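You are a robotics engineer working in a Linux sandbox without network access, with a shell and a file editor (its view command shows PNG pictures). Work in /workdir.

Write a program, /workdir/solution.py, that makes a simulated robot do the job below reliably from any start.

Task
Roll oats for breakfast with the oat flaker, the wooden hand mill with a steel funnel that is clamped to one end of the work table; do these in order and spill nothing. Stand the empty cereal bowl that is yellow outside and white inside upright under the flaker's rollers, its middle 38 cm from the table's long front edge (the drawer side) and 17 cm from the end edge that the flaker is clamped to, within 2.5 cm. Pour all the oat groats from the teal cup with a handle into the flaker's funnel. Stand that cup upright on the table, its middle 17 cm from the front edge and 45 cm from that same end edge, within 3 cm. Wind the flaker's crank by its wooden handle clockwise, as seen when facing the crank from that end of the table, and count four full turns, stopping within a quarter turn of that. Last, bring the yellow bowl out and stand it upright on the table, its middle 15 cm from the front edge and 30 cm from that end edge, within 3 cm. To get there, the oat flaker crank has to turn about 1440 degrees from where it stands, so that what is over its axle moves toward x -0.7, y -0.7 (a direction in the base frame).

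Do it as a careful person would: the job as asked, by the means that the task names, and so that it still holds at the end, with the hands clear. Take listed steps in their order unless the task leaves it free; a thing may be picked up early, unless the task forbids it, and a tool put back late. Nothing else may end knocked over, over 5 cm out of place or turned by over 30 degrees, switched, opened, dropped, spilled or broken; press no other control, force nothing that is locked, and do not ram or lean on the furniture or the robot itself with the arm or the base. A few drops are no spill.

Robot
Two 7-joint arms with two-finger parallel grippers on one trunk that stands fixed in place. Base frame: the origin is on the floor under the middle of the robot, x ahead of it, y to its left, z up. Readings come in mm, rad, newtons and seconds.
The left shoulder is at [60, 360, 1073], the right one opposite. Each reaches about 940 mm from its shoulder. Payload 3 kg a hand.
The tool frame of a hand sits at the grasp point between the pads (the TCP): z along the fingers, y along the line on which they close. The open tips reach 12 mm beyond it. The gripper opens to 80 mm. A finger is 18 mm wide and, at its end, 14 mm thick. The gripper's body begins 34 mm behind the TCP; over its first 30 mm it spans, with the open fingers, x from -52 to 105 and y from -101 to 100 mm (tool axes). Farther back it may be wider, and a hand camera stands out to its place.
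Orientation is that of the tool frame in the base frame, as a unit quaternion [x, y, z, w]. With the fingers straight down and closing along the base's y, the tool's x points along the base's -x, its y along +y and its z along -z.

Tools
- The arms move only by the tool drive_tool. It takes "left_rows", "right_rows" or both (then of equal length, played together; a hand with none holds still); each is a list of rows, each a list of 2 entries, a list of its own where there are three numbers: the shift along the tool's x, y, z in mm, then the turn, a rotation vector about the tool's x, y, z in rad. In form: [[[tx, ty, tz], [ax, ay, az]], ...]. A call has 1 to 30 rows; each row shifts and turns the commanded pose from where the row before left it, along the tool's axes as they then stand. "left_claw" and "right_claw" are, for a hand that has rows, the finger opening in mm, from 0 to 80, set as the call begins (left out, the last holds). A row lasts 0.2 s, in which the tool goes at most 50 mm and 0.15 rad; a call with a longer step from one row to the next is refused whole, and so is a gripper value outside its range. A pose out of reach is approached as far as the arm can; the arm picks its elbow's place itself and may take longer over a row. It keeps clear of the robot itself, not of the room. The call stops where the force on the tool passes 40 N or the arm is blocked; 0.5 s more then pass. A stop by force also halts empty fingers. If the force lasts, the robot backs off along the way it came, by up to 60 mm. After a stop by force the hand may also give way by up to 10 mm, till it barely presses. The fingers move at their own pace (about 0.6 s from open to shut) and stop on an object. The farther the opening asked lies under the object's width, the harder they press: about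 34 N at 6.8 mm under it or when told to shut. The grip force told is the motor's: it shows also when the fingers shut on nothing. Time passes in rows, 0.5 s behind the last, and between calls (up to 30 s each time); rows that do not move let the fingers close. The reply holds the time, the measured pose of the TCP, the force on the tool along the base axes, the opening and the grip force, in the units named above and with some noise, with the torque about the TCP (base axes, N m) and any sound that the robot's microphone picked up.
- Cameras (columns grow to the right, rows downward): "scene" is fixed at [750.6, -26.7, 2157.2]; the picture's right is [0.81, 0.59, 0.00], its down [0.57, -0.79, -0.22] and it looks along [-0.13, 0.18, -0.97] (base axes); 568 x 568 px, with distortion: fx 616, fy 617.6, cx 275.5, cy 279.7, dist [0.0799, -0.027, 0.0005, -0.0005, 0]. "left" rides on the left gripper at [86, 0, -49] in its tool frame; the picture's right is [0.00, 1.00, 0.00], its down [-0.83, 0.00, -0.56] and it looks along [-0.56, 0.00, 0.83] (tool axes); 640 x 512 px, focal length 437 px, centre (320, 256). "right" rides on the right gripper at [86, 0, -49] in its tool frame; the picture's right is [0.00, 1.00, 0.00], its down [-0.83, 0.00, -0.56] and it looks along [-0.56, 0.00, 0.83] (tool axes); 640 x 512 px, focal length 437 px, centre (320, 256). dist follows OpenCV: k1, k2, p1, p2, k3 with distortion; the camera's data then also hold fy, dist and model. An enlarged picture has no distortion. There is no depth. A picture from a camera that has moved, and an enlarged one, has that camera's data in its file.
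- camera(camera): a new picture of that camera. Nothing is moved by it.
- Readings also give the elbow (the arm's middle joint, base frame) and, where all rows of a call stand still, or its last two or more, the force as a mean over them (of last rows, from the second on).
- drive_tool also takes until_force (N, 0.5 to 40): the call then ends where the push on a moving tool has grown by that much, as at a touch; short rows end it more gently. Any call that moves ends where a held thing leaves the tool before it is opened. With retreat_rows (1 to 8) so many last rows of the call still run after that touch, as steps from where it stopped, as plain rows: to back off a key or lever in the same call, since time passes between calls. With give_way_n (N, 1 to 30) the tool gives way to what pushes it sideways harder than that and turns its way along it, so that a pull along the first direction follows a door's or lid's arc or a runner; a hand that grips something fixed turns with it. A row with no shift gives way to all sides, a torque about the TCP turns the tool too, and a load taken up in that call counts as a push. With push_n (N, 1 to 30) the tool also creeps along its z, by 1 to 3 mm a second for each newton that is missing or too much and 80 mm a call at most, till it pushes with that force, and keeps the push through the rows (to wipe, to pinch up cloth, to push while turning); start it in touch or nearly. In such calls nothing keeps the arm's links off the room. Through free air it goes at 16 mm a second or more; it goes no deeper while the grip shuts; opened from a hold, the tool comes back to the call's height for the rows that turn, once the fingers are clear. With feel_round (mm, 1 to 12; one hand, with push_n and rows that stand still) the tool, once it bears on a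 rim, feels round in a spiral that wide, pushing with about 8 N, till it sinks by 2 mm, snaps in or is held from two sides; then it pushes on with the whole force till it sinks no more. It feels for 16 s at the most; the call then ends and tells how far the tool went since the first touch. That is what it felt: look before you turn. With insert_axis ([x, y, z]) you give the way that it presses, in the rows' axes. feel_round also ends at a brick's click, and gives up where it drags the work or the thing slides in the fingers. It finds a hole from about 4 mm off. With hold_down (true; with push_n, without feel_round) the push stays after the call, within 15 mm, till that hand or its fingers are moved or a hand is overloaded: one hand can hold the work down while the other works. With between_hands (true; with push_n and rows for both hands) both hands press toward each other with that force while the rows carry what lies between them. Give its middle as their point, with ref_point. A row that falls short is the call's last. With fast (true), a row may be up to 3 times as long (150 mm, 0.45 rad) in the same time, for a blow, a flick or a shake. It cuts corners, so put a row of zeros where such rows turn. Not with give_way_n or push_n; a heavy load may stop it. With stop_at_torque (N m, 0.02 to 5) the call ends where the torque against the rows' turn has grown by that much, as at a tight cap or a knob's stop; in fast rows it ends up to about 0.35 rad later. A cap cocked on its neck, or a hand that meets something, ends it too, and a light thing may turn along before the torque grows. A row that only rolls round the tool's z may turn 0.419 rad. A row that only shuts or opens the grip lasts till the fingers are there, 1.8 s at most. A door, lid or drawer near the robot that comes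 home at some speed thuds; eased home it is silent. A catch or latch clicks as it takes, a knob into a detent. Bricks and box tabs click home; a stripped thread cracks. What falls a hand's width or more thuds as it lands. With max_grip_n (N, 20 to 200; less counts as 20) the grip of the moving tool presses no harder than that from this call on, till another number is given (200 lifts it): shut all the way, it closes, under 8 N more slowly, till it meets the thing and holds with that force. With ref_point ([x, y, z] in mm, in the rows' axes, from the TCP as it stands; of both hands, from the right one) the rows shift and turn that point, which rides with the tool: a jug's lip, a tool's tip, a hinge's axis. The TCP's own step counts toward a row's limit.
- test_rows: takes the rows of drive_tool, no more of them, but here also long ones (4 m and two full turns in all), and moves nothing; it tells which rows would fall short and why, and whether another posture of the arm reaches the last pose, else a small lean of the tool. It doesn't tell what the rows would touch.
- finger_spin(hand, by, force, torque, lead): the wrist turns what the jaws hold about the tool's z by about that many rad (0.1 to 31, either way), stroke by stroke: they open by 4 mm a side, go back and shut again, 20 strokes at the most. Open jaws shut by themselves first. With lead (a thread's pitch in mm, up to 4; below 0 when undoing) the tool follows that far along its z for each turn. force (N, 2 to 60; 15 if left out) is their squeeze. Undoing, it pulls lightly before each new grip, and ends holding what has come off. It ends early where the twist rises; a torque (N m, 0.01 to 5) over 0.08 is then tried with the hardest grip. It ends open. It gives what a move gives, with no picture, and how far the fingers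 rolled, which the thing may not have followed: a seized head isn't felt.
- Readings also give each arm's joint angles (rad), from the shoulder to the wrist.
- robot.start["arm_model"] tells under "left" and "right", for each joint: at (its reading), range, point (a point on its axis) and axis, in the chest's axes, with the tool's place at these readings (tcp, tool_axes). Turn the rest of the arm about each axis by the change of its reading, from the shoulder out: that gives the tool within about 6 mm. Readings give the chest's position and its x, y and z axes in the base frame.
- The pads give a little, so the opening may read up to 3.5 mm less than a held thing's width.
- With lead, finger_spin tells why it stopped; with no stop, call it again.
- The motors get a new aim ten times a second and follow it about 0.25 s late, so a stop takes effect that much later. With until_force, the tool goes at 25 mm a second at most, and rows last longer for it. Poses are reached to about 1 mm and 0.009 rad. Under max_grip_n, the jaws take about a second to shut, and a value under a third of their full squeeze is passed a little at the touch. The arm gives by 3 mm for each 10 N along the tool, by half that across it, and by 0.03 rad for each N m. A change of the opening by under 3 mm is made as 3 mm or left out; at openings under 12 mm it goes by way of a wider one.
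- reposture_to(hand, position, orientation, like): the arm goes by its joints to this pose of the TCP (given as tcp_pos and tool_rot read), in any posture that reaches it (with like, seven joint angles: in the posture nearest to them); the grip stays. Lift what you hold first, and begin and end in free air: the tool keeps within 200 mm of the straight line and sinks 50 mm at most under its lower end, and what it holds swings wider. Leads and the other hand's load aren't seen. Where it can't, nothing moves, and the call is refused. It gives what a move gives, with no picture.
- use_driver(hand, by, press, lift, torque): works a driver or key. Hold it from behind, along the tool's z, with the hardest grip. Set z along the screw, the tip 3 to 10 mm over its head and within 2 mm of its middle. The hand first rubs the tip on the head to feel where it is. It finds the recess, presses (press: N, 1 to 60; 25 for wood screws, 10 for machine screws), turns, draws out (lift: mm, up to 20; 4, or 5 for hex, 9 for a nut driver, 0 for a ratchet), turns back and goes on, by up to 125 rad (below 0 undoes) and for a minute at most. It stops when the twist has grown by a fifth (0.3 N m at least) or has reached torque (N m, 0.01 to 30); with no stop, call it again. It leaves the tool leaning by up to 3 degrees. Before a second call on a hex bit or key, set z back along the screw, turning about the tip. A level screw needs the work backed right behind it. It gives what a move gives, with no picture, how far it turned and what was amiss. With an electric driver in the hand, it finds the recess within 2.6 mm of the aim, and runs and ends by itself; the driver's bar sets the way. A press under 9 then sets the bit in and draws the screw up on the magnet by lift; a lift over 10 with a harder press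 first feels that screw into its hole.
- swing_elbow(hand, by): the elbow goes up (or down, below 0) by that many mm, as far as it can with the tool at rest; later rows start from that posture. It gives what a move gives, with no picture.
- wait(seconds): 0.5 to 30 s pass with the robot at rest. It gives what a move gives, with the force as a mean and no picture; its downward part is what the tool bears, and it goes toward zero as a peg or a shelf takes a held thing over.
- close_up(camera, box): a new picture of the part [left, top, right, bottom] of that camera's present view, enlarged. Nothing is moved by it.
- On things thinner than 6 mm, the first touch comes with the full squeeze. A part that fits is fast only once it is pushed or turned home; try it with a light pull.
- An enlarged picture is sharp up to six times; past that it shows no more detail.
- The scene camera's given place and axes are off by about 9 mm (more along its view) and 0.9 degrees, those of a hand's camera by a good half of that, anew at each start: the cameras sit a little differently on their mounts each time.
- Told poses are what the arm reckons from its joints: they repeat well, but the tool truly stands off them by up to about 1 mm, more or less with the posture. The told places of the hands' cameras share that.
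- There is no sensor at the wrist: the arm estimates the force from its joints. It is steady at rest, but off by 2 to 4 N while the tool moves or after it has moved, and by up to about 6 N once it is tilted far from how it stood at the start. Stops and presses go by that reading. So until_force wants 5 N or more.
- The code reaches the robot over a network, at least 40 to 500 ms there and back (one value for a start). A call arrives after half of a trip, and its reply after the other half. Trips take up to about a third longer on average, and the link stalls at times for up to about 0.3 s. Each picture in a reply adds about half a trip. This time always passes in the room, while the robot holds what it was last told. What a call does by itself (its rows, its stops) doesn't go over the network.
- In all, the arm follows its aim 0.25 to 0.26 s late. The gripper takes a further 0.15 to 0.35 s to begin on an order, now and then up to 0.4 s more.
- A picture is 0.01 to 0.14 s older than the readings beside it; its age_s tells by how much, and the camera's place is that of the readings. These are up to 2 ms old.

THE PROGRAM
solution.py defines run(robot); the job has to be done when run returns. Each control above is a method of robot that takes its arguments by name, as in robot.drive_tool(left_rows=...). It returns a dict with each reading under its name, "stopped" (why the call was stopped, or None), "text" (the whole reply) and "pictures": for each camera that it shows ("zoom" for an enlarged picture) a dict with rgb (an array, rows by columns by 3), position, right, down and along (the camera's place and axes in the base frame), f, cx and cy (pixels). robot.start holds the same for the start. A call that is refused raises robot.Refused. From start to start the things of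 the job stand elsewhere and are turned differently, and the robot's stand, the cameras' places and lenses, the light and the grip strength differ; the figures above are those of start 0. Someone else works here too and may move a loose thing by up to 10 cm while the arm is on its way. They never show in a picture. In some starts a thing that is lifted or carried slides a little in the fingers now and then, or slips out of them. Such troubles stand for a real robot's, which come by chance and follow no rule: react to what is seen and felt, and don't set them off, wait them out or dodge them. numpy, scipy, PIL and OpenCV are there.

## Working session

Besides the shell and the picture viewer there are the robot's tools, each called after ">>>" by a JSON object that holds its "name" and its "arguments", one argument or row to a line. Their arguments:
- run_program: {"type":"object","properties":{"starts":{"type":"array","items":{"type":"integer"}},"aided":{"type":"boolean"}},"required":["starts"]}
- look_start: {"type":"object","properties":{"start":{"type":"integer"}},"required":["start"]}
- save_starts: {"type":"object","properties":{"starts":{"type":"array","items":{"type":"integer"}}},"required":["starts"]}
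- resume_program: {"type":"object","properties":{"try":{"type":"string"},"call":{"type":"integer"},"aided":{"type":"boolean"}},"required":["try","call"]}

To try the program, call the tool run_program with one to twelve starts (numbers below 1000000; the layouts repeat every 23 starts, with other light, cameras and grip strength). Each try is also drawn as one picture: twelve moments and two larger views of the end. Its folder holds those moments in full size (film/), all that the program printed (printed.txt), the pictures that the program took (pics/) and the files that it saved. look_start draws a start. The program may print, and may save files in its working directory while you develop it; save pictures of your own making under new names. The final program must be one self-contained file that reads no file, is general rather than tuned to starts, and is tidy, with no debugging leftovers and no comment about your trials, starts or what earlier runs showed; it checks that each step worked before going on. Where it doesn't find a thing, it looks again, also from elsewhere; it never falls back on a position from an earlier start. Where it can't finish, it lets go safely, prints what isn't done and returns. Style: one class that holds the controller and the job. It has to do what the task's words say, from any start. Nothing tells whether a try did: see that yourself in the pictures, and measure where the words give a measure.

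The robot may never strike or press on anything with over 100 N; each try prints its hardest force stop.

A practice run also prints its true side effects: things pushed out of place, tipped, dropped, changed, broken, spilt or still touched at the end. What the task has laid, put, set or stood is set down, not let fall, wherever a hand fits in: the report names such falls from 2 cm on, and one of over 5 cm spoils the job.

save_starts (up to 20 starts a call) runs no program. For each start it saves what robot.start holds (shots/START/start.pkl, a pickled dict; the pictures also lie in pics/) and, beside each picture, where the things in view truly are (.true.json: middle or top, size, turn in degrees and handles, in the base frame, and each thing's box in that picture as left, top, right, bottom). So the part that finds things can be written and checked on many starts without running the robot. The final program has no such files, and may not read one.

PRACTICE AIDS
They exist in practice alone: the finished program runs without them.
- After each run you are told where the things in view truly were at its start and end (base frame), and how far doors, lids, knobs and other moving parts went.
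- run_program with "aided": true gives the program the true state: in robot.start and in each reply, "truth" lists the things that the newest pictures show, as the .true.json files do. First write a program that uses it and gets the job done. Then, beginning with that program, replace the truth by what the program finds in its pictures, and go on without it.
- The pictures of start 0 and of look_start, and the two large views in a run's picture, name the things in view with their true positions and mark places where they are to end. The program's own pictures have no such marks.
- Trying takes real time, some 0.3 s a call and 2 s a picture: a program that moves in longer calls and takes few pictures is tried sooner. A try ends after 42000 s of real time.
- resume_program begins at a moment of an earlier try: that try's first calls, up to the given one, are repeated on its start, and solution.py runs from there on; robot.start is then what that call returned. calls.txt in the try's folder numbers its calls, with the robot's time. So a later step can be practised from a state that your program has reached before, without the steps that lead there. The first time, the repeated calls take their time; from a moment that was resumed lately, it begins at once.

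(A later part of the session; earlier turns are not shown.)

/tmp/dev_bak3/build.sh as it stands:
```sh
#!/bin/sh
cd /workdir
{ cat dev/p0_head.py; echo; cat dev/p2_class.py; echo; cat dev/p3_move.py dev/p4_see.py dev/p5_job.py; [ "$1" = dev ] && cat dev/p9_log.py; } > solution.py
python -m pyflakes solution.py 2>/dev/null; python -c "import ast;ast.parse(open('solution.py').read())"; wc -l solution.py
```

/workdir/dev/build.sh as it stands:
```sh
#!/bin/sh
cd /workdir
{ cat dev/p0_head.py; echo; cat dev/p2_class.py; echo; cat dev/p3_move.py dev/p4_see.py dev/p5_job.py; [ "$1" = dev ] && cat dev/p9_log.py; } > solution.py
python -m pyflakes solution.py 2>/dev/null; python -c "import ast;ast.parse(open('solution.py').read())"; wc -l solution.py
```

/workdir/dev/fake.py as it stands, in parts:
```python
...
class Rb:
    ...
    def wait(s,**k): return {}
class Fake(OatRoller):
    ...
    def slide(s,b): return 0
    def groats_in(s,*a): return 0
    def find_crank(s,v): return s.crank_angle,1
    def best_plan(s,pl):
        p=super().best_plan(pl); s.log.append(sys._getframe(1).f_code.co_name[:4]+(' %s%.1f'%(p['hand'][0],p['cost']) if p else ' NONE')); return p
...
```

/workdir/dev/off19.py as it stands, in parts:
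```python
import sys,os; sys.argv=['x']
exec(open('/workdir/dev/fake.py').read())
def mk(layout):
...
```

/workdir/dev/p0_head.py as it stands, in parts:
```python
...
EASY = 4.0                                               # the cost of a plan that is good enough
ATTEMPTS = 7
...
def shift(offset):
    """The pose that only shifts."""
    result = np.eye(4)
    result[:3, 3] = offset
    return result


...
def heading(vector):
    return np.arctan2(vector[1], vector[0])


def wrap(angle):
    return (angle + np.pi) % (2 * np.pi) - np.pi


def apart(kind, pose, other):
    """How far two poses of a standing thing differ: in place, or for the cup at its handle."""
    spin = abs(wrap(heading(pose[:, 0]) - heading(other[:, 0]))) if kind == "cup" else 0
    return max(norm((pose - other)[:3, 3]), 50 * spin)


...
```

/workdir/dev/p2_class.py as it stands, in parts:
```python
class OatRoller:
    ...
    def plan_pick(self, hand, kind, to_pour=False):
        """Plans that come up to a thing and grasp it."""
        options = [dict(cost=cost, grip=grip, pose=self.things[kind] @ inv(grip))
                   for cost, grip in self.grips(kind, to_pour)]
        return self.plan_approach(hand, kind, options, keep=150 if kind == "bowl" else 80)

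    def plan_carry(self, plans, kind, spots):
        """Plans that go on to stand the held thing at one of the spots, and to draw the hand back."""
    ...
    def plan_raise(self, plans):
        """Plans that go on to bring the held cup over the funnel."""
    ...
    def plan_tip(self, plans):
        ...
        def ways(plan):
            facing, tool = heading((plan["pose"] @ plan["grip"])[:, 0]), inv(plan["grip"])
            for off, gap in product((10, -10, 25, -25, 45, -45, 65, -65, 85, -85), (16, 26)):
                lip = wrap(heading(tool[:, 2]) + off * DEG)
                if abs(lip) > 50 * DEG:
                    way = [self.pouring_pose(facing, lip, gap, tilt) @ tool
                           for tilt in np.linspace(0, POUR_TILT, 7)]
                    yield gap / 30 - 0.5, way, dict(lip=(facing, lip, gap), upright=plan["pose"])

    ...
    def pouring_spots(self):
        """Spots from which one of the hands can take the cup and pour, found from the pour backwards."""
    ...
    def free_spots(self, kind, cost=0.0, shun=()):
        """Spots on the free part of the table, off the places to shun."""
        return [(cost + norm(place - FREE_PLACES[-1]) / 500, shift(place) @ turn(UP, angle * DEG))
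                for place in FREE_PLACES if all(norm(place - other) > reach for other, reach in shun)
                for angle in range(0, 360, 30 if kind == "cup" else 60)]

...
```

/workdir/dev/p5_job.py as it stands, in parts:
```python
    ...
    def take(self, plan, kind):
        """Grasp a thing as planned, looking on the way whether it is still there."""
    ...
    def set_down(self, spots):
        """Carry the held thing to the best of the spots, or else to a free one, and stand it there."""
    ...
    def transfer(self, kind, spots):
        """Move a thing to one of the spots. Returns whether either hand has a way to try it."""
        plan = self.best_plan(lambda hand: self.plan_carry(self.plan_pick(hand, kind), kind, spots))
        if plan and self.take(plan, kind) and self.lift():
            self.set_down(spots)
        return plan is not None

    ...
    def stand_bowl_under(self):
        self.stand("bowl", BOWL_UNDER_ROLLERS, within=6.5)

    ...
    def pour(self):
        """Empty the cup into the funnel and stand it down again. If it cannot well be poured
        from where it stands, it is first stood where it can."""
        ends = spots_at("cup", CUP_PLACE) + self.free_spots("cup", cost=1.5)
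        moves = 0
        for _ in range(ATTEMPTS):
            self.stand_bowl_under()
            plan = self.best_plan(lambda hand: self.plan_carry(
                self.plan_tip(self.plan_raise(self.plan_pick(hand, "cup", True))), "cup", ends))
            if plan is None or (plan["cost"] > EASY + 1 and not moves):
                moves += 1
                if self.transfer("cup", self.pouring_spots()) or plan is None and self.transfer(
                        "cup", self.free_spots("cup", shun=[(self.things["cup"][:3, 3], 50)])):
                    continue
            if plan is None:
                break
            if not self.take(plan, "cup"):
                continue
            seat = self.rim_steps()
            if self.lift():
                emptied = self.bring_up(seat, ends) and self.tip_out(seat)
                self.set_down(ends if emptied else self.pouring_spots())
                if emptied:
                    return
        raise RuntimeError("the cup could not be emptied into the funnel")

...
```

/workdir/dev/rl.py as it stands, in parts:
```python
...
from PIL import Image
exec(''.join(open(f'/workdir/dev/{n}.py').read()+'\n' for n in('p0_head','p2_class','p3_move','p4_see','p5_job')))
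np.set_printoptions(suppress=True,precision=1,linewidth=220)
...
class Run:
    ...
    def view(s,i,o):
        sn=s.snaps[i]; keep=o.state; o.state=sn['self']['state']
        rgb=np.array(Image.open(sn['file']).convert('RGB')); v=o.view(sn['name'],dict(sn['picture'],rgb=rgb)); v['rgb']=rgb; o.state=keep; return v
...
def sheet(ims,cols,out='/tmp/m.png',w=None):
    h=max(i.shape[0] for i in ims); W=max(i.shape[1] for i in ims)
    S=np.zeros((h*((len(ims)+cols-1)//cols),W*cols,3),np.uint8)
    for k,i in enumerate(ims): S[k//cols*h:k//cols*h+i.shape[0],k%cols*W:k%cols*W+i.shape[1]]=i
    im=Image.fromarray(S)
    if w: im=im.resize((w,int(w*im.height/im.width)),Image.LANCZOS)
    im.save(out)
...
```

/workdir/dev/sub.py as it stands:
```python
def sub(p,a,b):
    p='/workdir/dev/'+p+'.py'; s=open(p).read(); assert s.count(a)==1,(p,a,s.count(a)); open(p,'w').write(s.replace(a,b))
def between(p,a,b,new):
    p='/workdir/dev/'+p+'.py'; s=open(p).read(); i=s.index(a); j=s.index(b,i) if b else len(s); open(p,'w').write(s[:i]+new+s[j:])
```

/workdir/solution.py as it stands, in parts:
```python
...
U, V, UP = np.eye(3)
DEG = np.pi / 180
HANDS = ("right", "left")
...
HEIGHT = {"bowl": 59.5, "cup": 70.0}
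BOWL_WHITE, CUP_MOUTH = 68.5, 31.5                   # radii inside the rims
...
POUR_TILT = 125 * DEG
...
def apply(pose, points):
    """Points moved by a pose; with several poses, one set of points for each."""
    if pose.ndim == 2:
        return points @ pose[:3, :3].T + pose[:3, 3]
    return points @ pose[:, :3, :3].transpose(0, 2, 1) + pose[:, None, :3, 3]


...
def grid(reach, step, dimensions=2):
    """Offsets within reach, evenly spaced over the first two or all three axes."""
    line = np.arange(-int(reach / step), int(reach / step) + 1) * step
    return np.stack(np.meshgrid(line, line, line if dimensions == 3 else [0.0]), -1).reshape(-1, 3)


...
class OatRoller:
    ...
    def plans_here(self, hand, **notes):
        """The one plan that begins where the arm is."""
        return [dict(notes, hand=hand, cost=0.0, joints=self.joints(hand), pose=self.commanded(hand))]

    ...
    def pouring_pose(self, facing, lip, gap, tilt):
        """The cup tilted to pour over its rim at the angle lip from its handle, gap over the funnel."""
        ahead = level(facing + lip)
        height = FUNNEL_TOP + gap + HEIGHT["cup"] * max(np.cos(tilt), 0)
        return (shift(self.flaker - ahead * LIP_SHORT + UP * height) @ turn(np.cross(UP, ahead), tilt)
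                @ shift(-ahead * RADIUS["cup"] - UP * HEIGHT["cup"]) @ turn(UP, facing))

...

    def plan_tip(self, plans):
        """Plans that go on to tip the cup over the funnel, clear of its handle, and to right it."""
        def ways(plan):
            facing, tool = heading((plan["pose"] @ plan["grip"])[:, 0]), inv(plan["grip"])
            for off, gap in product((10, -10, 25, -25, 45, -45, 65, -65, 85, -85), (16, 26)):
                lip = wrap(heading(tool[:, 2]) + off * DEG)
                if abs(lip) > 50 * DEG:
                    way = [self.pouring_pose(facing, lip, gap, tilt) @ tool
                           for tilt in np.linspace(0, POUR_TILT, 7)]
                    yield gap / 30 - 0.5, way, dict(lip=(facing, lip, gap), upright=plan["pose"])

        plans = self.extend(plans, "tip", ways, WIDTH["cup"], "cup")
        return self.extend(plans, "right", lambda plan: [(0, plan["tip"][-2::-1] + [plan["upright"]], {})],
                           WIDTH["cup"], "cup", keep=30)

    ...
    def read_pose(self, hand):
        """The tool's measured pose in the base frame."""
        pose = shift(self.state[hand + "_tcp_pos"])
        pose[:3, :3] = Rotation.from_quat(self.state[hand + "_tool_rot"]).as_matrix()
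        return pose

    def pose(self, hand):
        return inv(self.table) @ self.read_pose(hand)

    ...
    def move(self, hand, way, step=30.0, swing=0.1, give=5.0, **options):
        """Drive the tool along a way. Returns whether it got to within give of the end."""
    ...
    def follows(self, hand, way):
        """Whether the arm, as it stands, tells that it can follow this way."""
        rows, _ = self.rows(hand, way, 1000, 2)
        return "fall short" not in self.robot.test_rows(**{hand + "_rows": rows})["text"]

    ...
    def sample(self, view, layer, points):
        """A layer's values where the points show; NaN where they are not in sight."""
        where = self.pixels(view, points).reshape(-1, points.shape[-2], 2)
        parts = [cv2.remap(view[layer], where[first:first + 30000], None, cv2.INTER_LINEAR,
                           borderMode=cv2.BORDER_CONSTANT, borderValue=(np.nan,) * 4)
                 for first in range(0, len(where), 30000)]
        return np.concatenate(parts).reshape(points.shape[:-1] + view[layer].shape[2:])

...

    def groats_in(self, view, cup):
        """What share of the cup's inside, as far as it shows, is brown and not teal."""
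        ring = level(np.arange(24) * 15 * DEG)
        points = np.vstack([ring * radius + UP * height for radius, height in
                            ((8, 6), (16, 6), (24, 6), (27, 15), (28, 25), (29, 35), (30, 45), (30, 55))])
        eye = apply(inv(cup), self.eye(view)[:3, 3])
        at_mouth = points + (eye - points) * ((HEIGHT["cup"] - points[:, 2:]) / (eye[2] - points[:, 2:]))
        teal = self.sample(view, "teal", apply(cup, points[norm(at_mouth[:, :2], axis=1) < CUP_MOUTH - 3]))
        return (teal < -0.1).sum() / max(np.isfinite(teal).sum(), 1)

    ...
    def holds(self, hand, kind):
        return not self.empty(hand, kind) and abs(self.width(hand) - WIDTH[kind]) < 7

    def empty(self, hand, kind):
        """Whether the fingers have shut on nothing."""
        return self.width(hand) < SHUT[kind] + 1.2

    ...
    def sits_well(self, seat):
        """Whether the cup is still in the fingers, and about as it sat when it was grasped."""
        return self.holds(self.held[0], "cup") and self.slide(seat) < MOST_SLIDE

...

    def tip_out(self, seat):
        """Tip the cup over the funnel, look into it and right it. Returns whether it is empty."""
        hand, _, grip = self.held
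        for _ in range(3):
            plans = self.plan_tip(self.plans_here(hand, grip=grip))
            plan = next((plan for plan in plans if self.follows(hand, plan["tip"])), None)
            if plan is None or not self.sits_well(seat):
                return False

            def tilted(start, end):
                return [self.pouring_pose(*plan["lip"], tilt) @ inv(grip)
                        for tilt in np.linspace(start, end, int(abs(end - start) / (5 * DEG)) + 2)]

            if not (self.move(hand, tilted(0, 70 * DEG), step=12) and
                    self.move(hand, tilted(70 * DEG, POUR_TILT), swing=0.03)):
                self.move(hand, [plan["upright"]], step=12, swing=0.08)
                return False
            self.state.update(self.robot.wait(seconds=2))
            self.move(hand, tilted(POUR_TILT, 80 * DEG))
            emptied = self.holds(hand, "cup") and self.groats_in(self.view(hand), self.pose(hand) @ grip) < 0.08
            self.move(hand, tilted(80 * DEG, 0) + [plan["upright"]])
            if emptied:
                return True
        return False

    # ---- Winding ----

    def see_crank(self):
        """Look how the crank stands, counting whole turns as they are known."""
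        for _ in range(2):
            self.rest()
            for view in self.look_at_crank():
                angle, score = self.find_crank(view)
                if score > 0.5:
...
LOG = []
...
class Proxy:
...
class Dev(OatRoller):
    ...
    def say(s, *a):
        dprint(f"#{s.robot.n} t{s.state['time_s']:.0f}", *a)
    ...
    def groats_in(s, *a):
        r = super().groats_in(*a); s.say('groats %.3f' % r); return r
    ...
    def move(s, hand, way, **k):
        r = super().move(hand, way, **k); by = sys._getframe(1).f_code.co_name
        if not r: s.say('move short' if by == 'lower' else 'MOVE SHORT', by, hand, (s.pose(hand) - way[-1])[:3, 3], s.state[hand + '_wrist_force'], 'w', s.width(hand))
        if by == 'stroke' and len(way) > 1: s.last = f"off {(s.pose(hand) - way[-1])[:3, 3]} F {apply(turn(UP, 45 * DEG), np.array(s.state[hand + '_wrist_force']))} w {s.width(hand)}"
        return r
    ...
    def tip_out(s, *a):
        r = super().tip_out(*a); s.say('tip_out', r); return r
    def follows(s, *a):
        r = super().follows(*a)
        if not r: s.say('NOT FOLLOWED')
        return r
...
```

View /tmp/m.png

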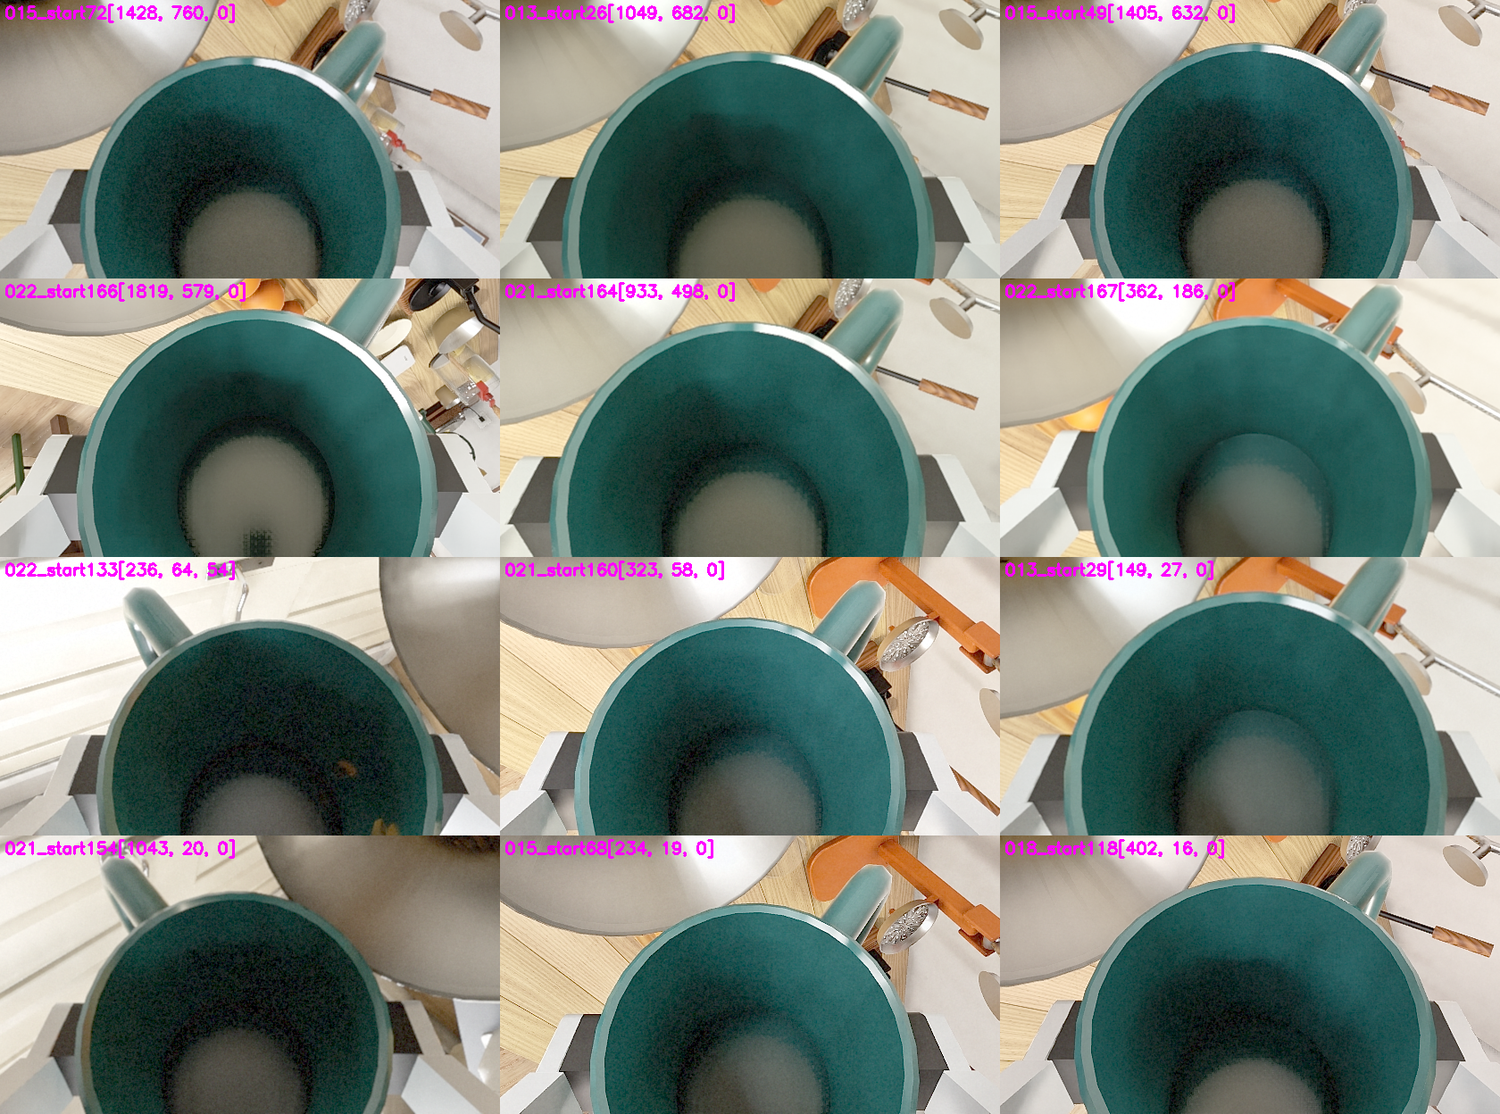

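```bash
cd /workdir; rm -rf /tmp/dev_bak4; cp -r dev /tmp/dev_bak4; cat > /tmp/e.py <<'E'
exec(open('/workdir/dev/sub.py').read())
between('p4_see','    def groats_in(self, view, cup):',None,'''    def groats_in(self, view, cup):
        """What share of the cup's mouth, as far as it is in sight, shows brown and not teal."""
        mouth = grid(CUP_MOUTH, 0.5)
        mouth = mouth[norm(mouth, axis=1) < CUP_MOUTH - 2] + UP * HEIGHT["cup"]
        teal = self.sample(view, "teal", apply(cup, mouth))
        return (teal < -0.1).sum() / max(np.isfinite(teal).sum(), 1)
''')
sub('p2_class','def plan_tip(self, plans):','def plan_tip(self, plans, tilt=POUR_TILT):')
sub('p2_class','''                    way = [self.pouring_pose(facing, lip, gap, tilt) @ tool
                           for tilt in np.linspace(0, POUR_TILT, 7)]
''','''                    way = [self.pouring_pose(facing, lip, gap, part) @ tool for part in np.linspace(0, tilt, 7)]
''')
between('p5_job','    def tip_out(self, seat):','    # ---- Winding ----','''    def tip_out(self, seat):
        """Tip the cup over the funnel; while single groats still show in it, tip it again and further.
        Returns whether it is empty."""
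        hand, _, grip = self.held
        left = 1.0
        for tilt in POUR_TILT + np.array([0, 18, 9, 0]) * DEG:
            if left < 0.001 or not self.sits_well(seat):
                break
            plans = self.plan_tip(self.plans_here(hand, grip=grip), tilt)
            plan = next((plan for plan in plans if self.follows(hand, plan["tip"])), None)
            if plan:
                left = min(left, self.tip(plan, tilt))
        return left < 0.04

    def tip(self, plan, tilt):
        """Tip the cup as planned, look into it and right it. Returns the share of groats that showed."""
        hand, _, grip = self.held

        def tilted(start, end):
            return [self.pouring_pose(*plan["lip"], part) @ inv(grip)
                    for part in np.linspace(start, end, int(abs(end - start) / (5 * DEG)) + 2)]

        if not (self.move(hand, tilted(0, 70 * DEG), step=12) and
                self.move(hand, tilted(70 * DEG, tilt), swing=0.03)):
            self.move(hand, [plan["upright"]], step=12, swing=0.08)
            return 1.0
        self.state.update(self.robot.wait(seconds=2))
        self.move(hand, tilted(tilt, 80 * DEG))
        left = self.groats_in(self.view(hand), self.pose(hand) @ grip) if self.holds(hand, "cup") else 1.0
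        self.move(hand, tilted(80 * DEG, 0) + [plan["upright"]])
        return left

''')
E
python /tmp/e.py; grep -n -B8 -A3 "groats 0.007" runs/022_start133/dev.txt | cut -c1-150
cat > dev/mkresume.py <<'E'
# usage: mkresume.py RUN CALL body.py  -> solution.py that restores the state of that moment and runs body(o)
import sys,os,base64
run,call,body=sys.argv[1],int(sys.argv[2]),open(sys.argv[3]).read()
exec(open('/workdir/dev/rl.py').read())
R=Run(run); i=max(k for k,s in enumerate(R.snaps) if s['n']<=call); d=copy.deepcopy(R.snaps[i]['self'])
for n,name,k,rep in R.log:
    if n<=call: d['state'].update({a:b for a,b in rep.items() if a!='truth'})
blob=base64.b64encode(pickle.dumps((R.start,d,R.T))).decode()
os.system('sh /workdir/dev/build.sh dev')
open('/workdir/solution.py','a').write(f'''
import base64
{body}
def run(robot):
    start,d,T=pickle.loads(base64.b64decode({blob!r}))
    R=Proxy(robot); R.start=start; R.T=T; o=Dev(R); o.__dict__.update(d)
    for h in HANDS: o.command[h]=o.read_pose(h)
    try: body(o)
    except Exception: print(traceback.format_exc())
    print('\\n'.join(LOG))
''')
E
cat > /tmp/body.py <<'E'
def body(o):
    hand,_,grip=o.held
    for tilt in (125,143,134):
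        plans=o.plan_tip(o.plans_here(hand,grip=grip),tilt*DEG)
        plan=next((p for p in plans if o.follows(hand,p['tip'])),None)
        o.say('tilt',tilt,plan and (plan['cost'],np.array(plan['lip'])/[DEG,DEG,1]))
        if plan: o.say('left %.4f'%o.tip(plan,tilt*DEG))
E
python dev/mkresume.py 022_start133 82 /tmp/body.py; sed -n 78,84p runs/022_start133/calls.txt
```

```text
35-#60 t117 sight right cup True 0.90 (370.0,92.0,0.0 h70 t0.0)  TRUE [375.8 118.6  35. ] h75 t0 ERR [ 2.6  1.9 -0.9]
36-#62 t119 sight right cup True 0.84 (375.0,89.0,0.0 h74 t0.0)  TRUE [375.8 118.6  35. ] h75 t0 ERR [ 6.  -0.6 -0.9]
37-#64 t124 grasp right cup True 67.7 24.3 [-2.8, -0.3, -1.6]
38-#67 t125 held cup lifted w67.7 (375.6,89.5,34.5 h74 t0.1)  TRUE [378.7 115.7  70. ] h76 t1 ERR [ 3.9  2.8 -1.4]
39-#68 t125 slide 0.2 
40-#69 t125 held cup slide w67.7 (375.6,89.5,34.5 h74 t0.1)  TRUE [378.  116.5  70. ] h76 t1 ERR [ 4.6  2.1 -1.4]
41-#74 t142 slide 0.2 
42-#75 t142 held cup slide w67.0 (62.4,354.9,328.4 h104 t0.4)  TRUE [ 54.1 376.7 365. ] h105 t5 ERR [ 1.5  5.8 -2.4]
43:#81 t160 groats 0.007
44-#82 t165 tip_out True
45-#84 t171 held cup carried w67.0 (442.3,163.4,34.2 h40 t0.2)  TRUE [453.6 185.   70. ] h41 t6 ERR [ 6.8  0.2 -1.7]
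46-#84 t171 lower w67.0
78 154.8 s drive_tool
79 157.3 s wait
80 160.2 s drive_tool
81 160.3 s camera
82 164.9 s drive_tool
83 171.1 s drive_tool
84 171.2 s cameraTraceback (most recent call last):
  File "/workdir/dev/mkresume.py", line 5, in <module>
    R=Run(run); i=max(k for k,s in enumerate(R.snaps) if s['n']<=call); d=copy.deepcopy(R.snaps[i]['self'])
  File "<string>", line 9, in __init__
TypeError: argument of type 'function' is not iterable
```

>>> {"name": "resume_program", "arguments": {
  "try": "022_start133",
  "call": 82,
  "aided": true
}}

```text
start 133: the program ran to its end; ended at 165 s after 0 calls; force stops 0; side effects: groat cup is still touched; picture: runs/023_start133/film.png
truly, at the start (base frame, mm): cereal bowl middle [548.0, -8.0, 930.0], turned -59.0 degrees; work table top [1329.0, -368.0, 900.0], turned -45.0 degrees; groat scoop middle [716.0, -260.0, 935.0], turned -135.0 degrees; oat flaker hopper middle [714.0, 247.0, 1171.0], turned -135.0 degrees; oat flaker crank middle [616.0, 344.0, 1014.0], turned to 0.0 degrees (shut 0.0, open 360.0)
truly, at the end (base frame, mm): cereal bowl middle [763.0, 182.0, 930.0], turned -90.0 degrees; groat scoop middle [679.0, 249.0, 1265.0], turned -120.0 degrees; oat flaker hopper middle [714.0, 247.0, 1171.0], turned -135.0 degrees; oat flaker crank middle [616.0, 344.0, 1014.0], turned to 0.0 degrees (shut 0.0, open 360.0); porridge bowl middle [852.0, 364.0, 931.0], turned -58.0 degrees
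truly, parts that move: oat flaker crank turns from 0 (shut) to 360 (open) degrees: 0 at the start, 0 to 0 on the way, 0 at the end; left work table drawer slides from 0 (shut) to 429 (open) mm: 0 at the start, 0 to 0 on the way, 0 at the end
Traceback (most recent call last):
  File "solution.py", line 1501, in run
    try: o.run()
         ~~~~~^^
  File "solution.py", line 1361, in run
    step()
    ~~~~^^
  File "solution.py", line 1034, in survey
    wide = self.view(hand, pictures[hand])
                           ~~~~~~~~^^^^^^
KeyError: 'right'
```

```bash
cd /workdir; sed -i 's/^run,call,body=/which,call,body=/; s/R=Run(run)/R=Run(which)/' dev/mkresume.py; python dev/mkresume.py 022_start133 82 /tmp/body.py; tail -12 solution.py | cut -c1-150
```

```text
1508 solution.py
        plans=o.plan_tip(o.plans_here(hand,grip=grip),tilt*DEG)
        plan=next((p for p in plans if o.follows(hand,p['tip'])),None)
        o.say('tilt',tilt,plan and (plan['cost'],np.array(plan['lip'])/[DEG,DEG,1]))
        if plan: o.say('left %.4f'%o.tip(plan,tilt*DEG))

def run(robot):
    start,d,T=pickle.loads(base64.b64decode('gASVaRwAAAAAAAB9lCiMB3N0b3BwZWSUTowEdGV4dJRYqgIAAHRpbWVfczogMC4wCmxlZnRfdGNwX3BvczogWzM1Mi44LCAyMTAuNiwgM
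    R=Proxy(robot); R.start=start; R.T=T; o=Dev(R); o.__dict__.update(d)
    for h in HANDS: o.command[h]=o.read_pose(h)
    try: body(o)
    except Exception: print(traceback.format_exc())
    print('\n'.join(LOG))
```

>>> {"name": "resume_program", "arguments": {
  "try": "022_start133",
  "call": 82,
  "aided": true
}}

```text
start 133: the program ran to its end; ended at 188 s after 8 calls; force stops 0; side effects: groat cup is still touched; picture: runs/024_start133/film.png
truly, at the start (base frame, mm): cereal bowl middle [548.0, -8.0, 930.0], turned -59.0 degrees; work table top [1329.0, -368.0, 900.0], turned -45.0 degrees; groat scoop middle [716.0, -260.0, 935.0], turned -135.0 degrees; oat flaker hopper middle [714.0, 247.0, 1171.0], turned -135.0 degrees; oat flaker crank middle [616.0, 344.0, 1014.0], turned to 0.0 degrees (shut 0.0, open 360.0)
truly, at the end (base frame, mm): cereal bowl middle [763.0, 182.0, 930.0], turned -90.0 degrees; groat scoop middle [679.0, 248.0, 1265.0], turned -120.0 degrees; oat flaker hopper middle [714.0, 247.0, 1171.0], turned -135.0 degrees; oat flaker crank middle [616.0, 344.0, 1014.0], turned to 0.0 degrees (shut 0.0, open 360.0); porridge bowl middle [852.0, 364.0, 931.0], turned -58.0 degrees
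truly, parts that move: oat flaker crank turns from 0 (shut) to 360 (open) degrees: 0 at the start, 0 to 0 on the way, 0 at the end
#1 t165 tilt 125 (np.float64(4.554645009266946), array([ 104.1, -101.1,   26. ]))
#7 t183 groats 0.004
#8 t188 left 0.0037
#8 t188 tilt 143 None
#8 t188 tilt 134 None
```

```bash
cd /workdir; cat > /tmp/body.py <<'E'
def body(o):
    hand,_,grip=o.held
    plans=o.plan_tip(o.plans_here(hand,grip=grip))
    print([(round(p['cost'],1),np.round(np.array(p['lip'])/[DEG,DEG,1]).tolist()) for p in plans], heading(inv(grip)[:,2])/DEG)
    plan=plans[0]
    def tilted(a,b): return [o.pouring_pose(*plan['lip'],t)@inv(grip) for t in np.linspace(a,b,int(abs(b-a)/(5*DEG))+2)]
    o.move(hand,tilted(0,80*DEG)); o.groats_in(o.view(hand),o.pose(hand)@grip)
    for amp in (8,16):
        o.move(hand,tilted(80*DEG,POUR_TILT),swing=0.05)
        end=o.pouring_pose(*plan['lip'],POUR_TILT)
        o.say('shake',amp,o.move(hand,[end@shift(-amp*UP)@inv(grip),end@inv(grip)]*4))
        o.state.update(o.robot.wait(seconds=1))
        o.move(hand,tilted(POUR_TILT,80*DEG)); o.groats_in(o.view(hand),o.pose(hand)@grip)
E
python dev/mkresume.py 022_start133 82 /tmp/body.py
```

```text
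1508 solution.py
```

>>> {"name": "resume_program", "arguments": {
  "try": "022_start133",
  "call": 82,
  "aided": true
}}

```text
start 133: the program ran to its end; ended at 192 s after 12 calls; force stops 0; side effects: groat cup tipped; groat cup is still touched; picture: runs/025_start133/film.png
truly, at the start (base frame, mm): cereal bowl middle [548.0, -8.0, 930.0], turned -59.0 degrees; work table top [1329.0, -368.0, 900.0], turned -45.0 degrees; groat scoop middle [716.0, -260.0, 935.0], turned -135.0 degrees; oat flaker hopper middle [714.0, 247.0, 1171.0], turned -135.0 degrees; oat flaker crank middle [616.0, 344.0, 1014.0], turned to 0.0 degrees (shut 0.0, open 360.0)
truly, at the end (base frame, mm): cereal bowl middle [763.0, 182.0, 930.0], turned -90.0 degrees; groat scoop middle [683.0, 298.0, 1276.0], turned -125.0 degrees; oat flaker hopper middle [714.0, 247.0, 1171.0], turned -135.0 degrees; oat flaker crank middle [616.0, 344.0, 1014.0], turned to 0.0 degrees (shut 0.0, open 360.0); porridge bowl middle [852.0, 364.0, 931.0], turned -58.0 degrees
truly, parts that move: oat flaker crank turns from 0 (shut) to 360 (open) degrees: 0 at the start, 0 to 0 on the way, 0 at the end
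[(np.float64(4.6), [104.0, -101.0, 26.0])] -36.10258366513097
#2 t169 groats 0.008
#4 t176 shake 8 True
#7 t181 groats 0.004
#9 t188 shake 16 True
#12 t192 groats 0.003
```

```bash
cd /workdir; cat > /tmp/a.py <<'E'
exec(open('/workdir/dev/rl.py').read())
F=sorted(f for d in('024','025') for f in glob.glob(f'/workdir/runs/{d}_start133/pics/*right.png') if '/000_' not in f); print(F)
sheet([np.clip((np.array(Image.open(f).convert('RGB'))/255.)**.45*255,0,255).astype(np.uint8)[230:,120:] for f in F],2,w=1400)
E
python /tmp/a.py
```

```text
['/workdir/runs/024_start133/pics/112_right.png', '/workdir/runs/025_start133/pics/106_right.png', '/workdir/runs/025_start133/pics/112_right.png', '/workdir/runs/025_start133/pics/118_right.png']
```

View /tmp/m.png

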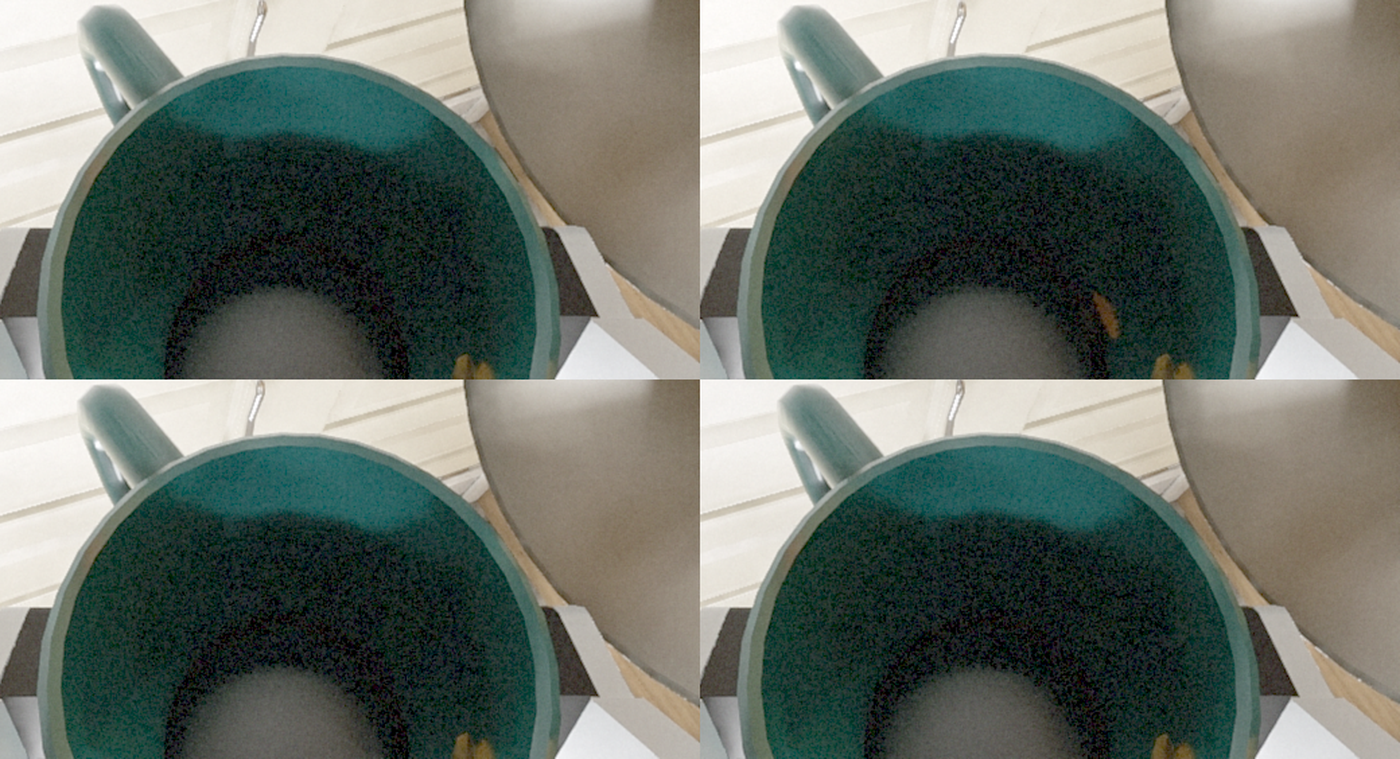

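```bash
cd /workdir; cat > /tmp/e.py <<'E'
exec(open('/workdir/dev/sub.py').read())
sub('p2_class','product((10, -10, 25, -25, 45, -45, 65, -65, 85, -85), (16, 26))','product((10, -10, 25, -25, 45, -45, 65, -65), (16, 26))')
sub('p2_class','''                    yield gap / 30 - 0.5, way, dict(''','''                    cost = gap / 30 - 0.5 + 2.5 * (abs(off) > 45)      # groats may catch beside a finger
                    yield cost, way, dict(''')
sub('p5_job','np.array([0, 18, 9, 0]) * DEG','np.array([0, 12, 0]) * DEG')
between('p5_job','''        moves = 0
        for _ in range(ATTEMPTS):''','''            if plan is None:
                break
            if not self.take(plan, "cup"):''','''        spots = []
        for attempt in range(ATTEMPTS):
            self.stand_bowl_under()
            plan = self.best_plan(lambda hand: self.plan_carry(
                self.plan_tip(self.plan_raise(self.plan_pick(hand, "cup", True))), "cup", ends))
            if plan is None or (plan["cost"] > EASY + 1 and attempt < 4):
                cup, spots = self.things["cup"], spots or self.pouring_spots()
                if all(apart("cup", cup, spot) > 20 for _, spot in spots) and self.transfer("cup", spots):
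                    continue
                if plan is None and self.transfer("cup", self.free_spots("cup", shun=[(cup[:3, 3], 50)])):
                    continue
''')
sub('p5_job','self.set_down(ends if emptied else self.pouring_spots())','self.set_down(ends if emptied else spots or self.pouring_spots())')
s=open('/workdir/dev/fake.py').read()
s=s.replace("    def groats_in(s,*a): return 0\n","    def groats_in(s,*a): return 0\n    def tip(s,plan,t): s.log.append('off %.0f'%(wrap(plan['lip'][1]-heading(s.held[2][2]))/DEG)); return super().tip(plan,t)\n"); open('/workdir/dev/fake.py','w').write(s)
E
python /tmp/e.py; sed -n '/def pour(self)/,/def sits_well/p' dev/p5_job.py; sh dev/build.sh; export OMP_NUM_THREADS=1
(timeout 575 python dev/fake.py $(seq 0 2 22) > /tmp/f1.txt 2>&1 &  timeout 575 python dev/fake.py $(seq 1 2 22) > /tmp/f2.txt 2>&1; wait); cat /tmp/f1.txt /tmp/f2.txt | sort -n | cut -c1-200
```

```text
    def pour(self):
        """Empty the cup into the funnel and stand it down again. If it cannot well be poured
        from where it stands, it is first stood where it can."""
        ends = spots_at("cup", CUP_PLACE) + self.free_spots("cup", cost=1.5)
        spots = []
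        for attempt in range(ATTEMPTS):
            self.stand_bowl_under()
            plan = self.best_plan(lambda hand: self.plan_carry(
                self.plan_tip(self.plan_raise(self.plan_pick(hand, "cup", True))), "cup", ends))
            if plan is None or (plan["cost"] > EASY + 1 and attempt < 4):
                cup, spots = self.things["cup"], spots or self.pouring_spots()
                if all(apart("cup", cup, spot) > 20 for _, spot in spots) and self.transfer("cup", spots):
                    continue
                if plan is None and self.transfer("cup", self.free_spots("cup", shun=[(cup[:3, 3], 50)])):
                    continue
            if plan is None:
                break
            if not self.take(plan, "cup"):
                continue
            seat = self.rim_steps()
            if self.lift():
                emptied = self.bring_up(seat, ends) and self.tip_out(seat)
                self.set_down(ends if emptied else spots or self.pouring_spots())
                if emptied:
                    return
        raise RuntimeError("the cup could not be emptied into the funnel")

    def sits_well(self, seat):
1376 solution.py
0 stand [750. 283.] bowl [147. 116.] cup [380.  27.] 38s Done | tran r1.5, pour l13.4, tran r2.6, pour l3.9, off 25, wind l2.6, tran r2.1
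1 stand [573. 177.] bowl [158. 109.] cup [285.  99.] 32s Done | tran r1.5, pour r3.0, off 25, wind l4.2, tran r0.8
2 stand [644. 177.] bowl [ 85. 179.] cup [480.  19.] 32s Done | tran r0.9, pour r3.1, off 45, wind l2.7, tran r0.8
3 stand [573. 106.] bowl [ 76. 181.] cup [241.  74.] 35s Done | tran r2.5, tran r0.7, pour r3.2, off 25, wind l4.7, tran r0.7
4 stand [785. 106.] bowl [143. 189.] cup [451.  90.] 51s Done | tran r0.9, pour r8.7, tran r3.1, pour l4.6, off 45, tran r0.2, wind l2.5, tran r1.2
5 stand [573. 106.] bowl [203. 195.] cup [462. 153.] 36s Done | tran r0.7, pour r4.2, off 25, wind l4.7, tran r1.0
6 stand [714. 106.] bowl [200. 163.] cup [407. 119.] 35s Done | tran r0.7, pour r3.4, off 45, wind l2.6, tran r0.6
7 stand [573. 177.] bowl [263. 164.] cup [578. 159.] 35s Done | tran r0.7, pour r3.3, off 25, wind l4.2, tran r0.8
8 stand [573. 177.] bowl [132. 150.] cup [307. 168.] 36s Done | tran r1.0, pour r3.1, off 25, wind l4.2, tran r1.3
9 stand [573. 177.] bowl [ 83. 120.] cup [265. 212.] 36s Done | tran r1.7, pour r3.3, off 25, wind l4.2, tran r1.0
10 stand [785. 106.] bowl [133.  99.] cup [543. 156.] 50s Done | tran r0.8, pour r9.2, tran r3.2, pour l4.6, off 45, tran r0.2, wind l2.5, tran r1.3
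11 stand [644. 106.] bowl [117. 167.] cup [345. 263.] 55s Done | tran r0.9, pour r5.5, tran r3.1, pour r3.0, off -25, wind l2.9, tran r0.8
12 stand [714. 177.] bowl [153. 112.] cup [374.  24.] 34s Done | tran r0.7, pour r4.5, off 45, wind l2.6, tran r0.9
13 stand [573. 177.] bowl [225. 155.] cup [586.  55.] 38s Done | tran r0.7, tran r0.7, pour r3.3, off 25, wind l4.2, tran r0.7
14 stand [714. 318.] bowl [186. 210.] cup [350. 220.] 45s Done | tran r1.4, pour l8.2, tran r2.4, pour l2.6, off 25, wind l2.6, tran r1.6
15 stand [502. 106.] bowl [ 79. 168.] cup [307. 273.] 57s Done | tran r1.3, pour l5.1, tran r2.7, pour l3.0, off 25, wind r8.9, tran r1.2
16 stand [644. 247.] bowl [192. 195.] cup [493.  93.] 48s Done | tran r0.7, pour r5.3, tran r2.7, pour r3.3, off -45, wind l2.6, tran r1.0
17 stand [573. 177.] bowl [248. 138.] cup [396. 114.] 33s Done | tran r0.6, pour r2.9, off 25, wind l4.2, tran r0.6
18 stand [714. 247.] bowl [143. 102.] cup [440.  19.] 46s Done | tran r0.7, pour r11.8, tran r8.0, pour l5.3, off 45, wind l2.5, tran r1.1
19 stand [714. 177.] bowl [174. 128.] cup [519. 138.] 30s Done | tran r0.6, pour r4.7, off 45, wind l2.6, tran r0.9
20 stand [714. 247.] bowl [223. 112.] cup [535.  93.] 45s Done | tran r0.7, pour r11.5, tran r8.0, pour l5.3, off 45, wind l2.5, tran r1.2
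21 stand [644. 177.] bowl [157. 165.] cup [525. 168.] 35s Done | tran r0.7, pour r3.2, off 45, wind l2.7, tran r0.8
22 stand [644. 106.] bowl [238. 159.] cup [292. 288.] 49s Done | tran r1.6, pour r6.3, tran r2.8, pour r2.9, off 25, wind l2.9, tran r1.1
```

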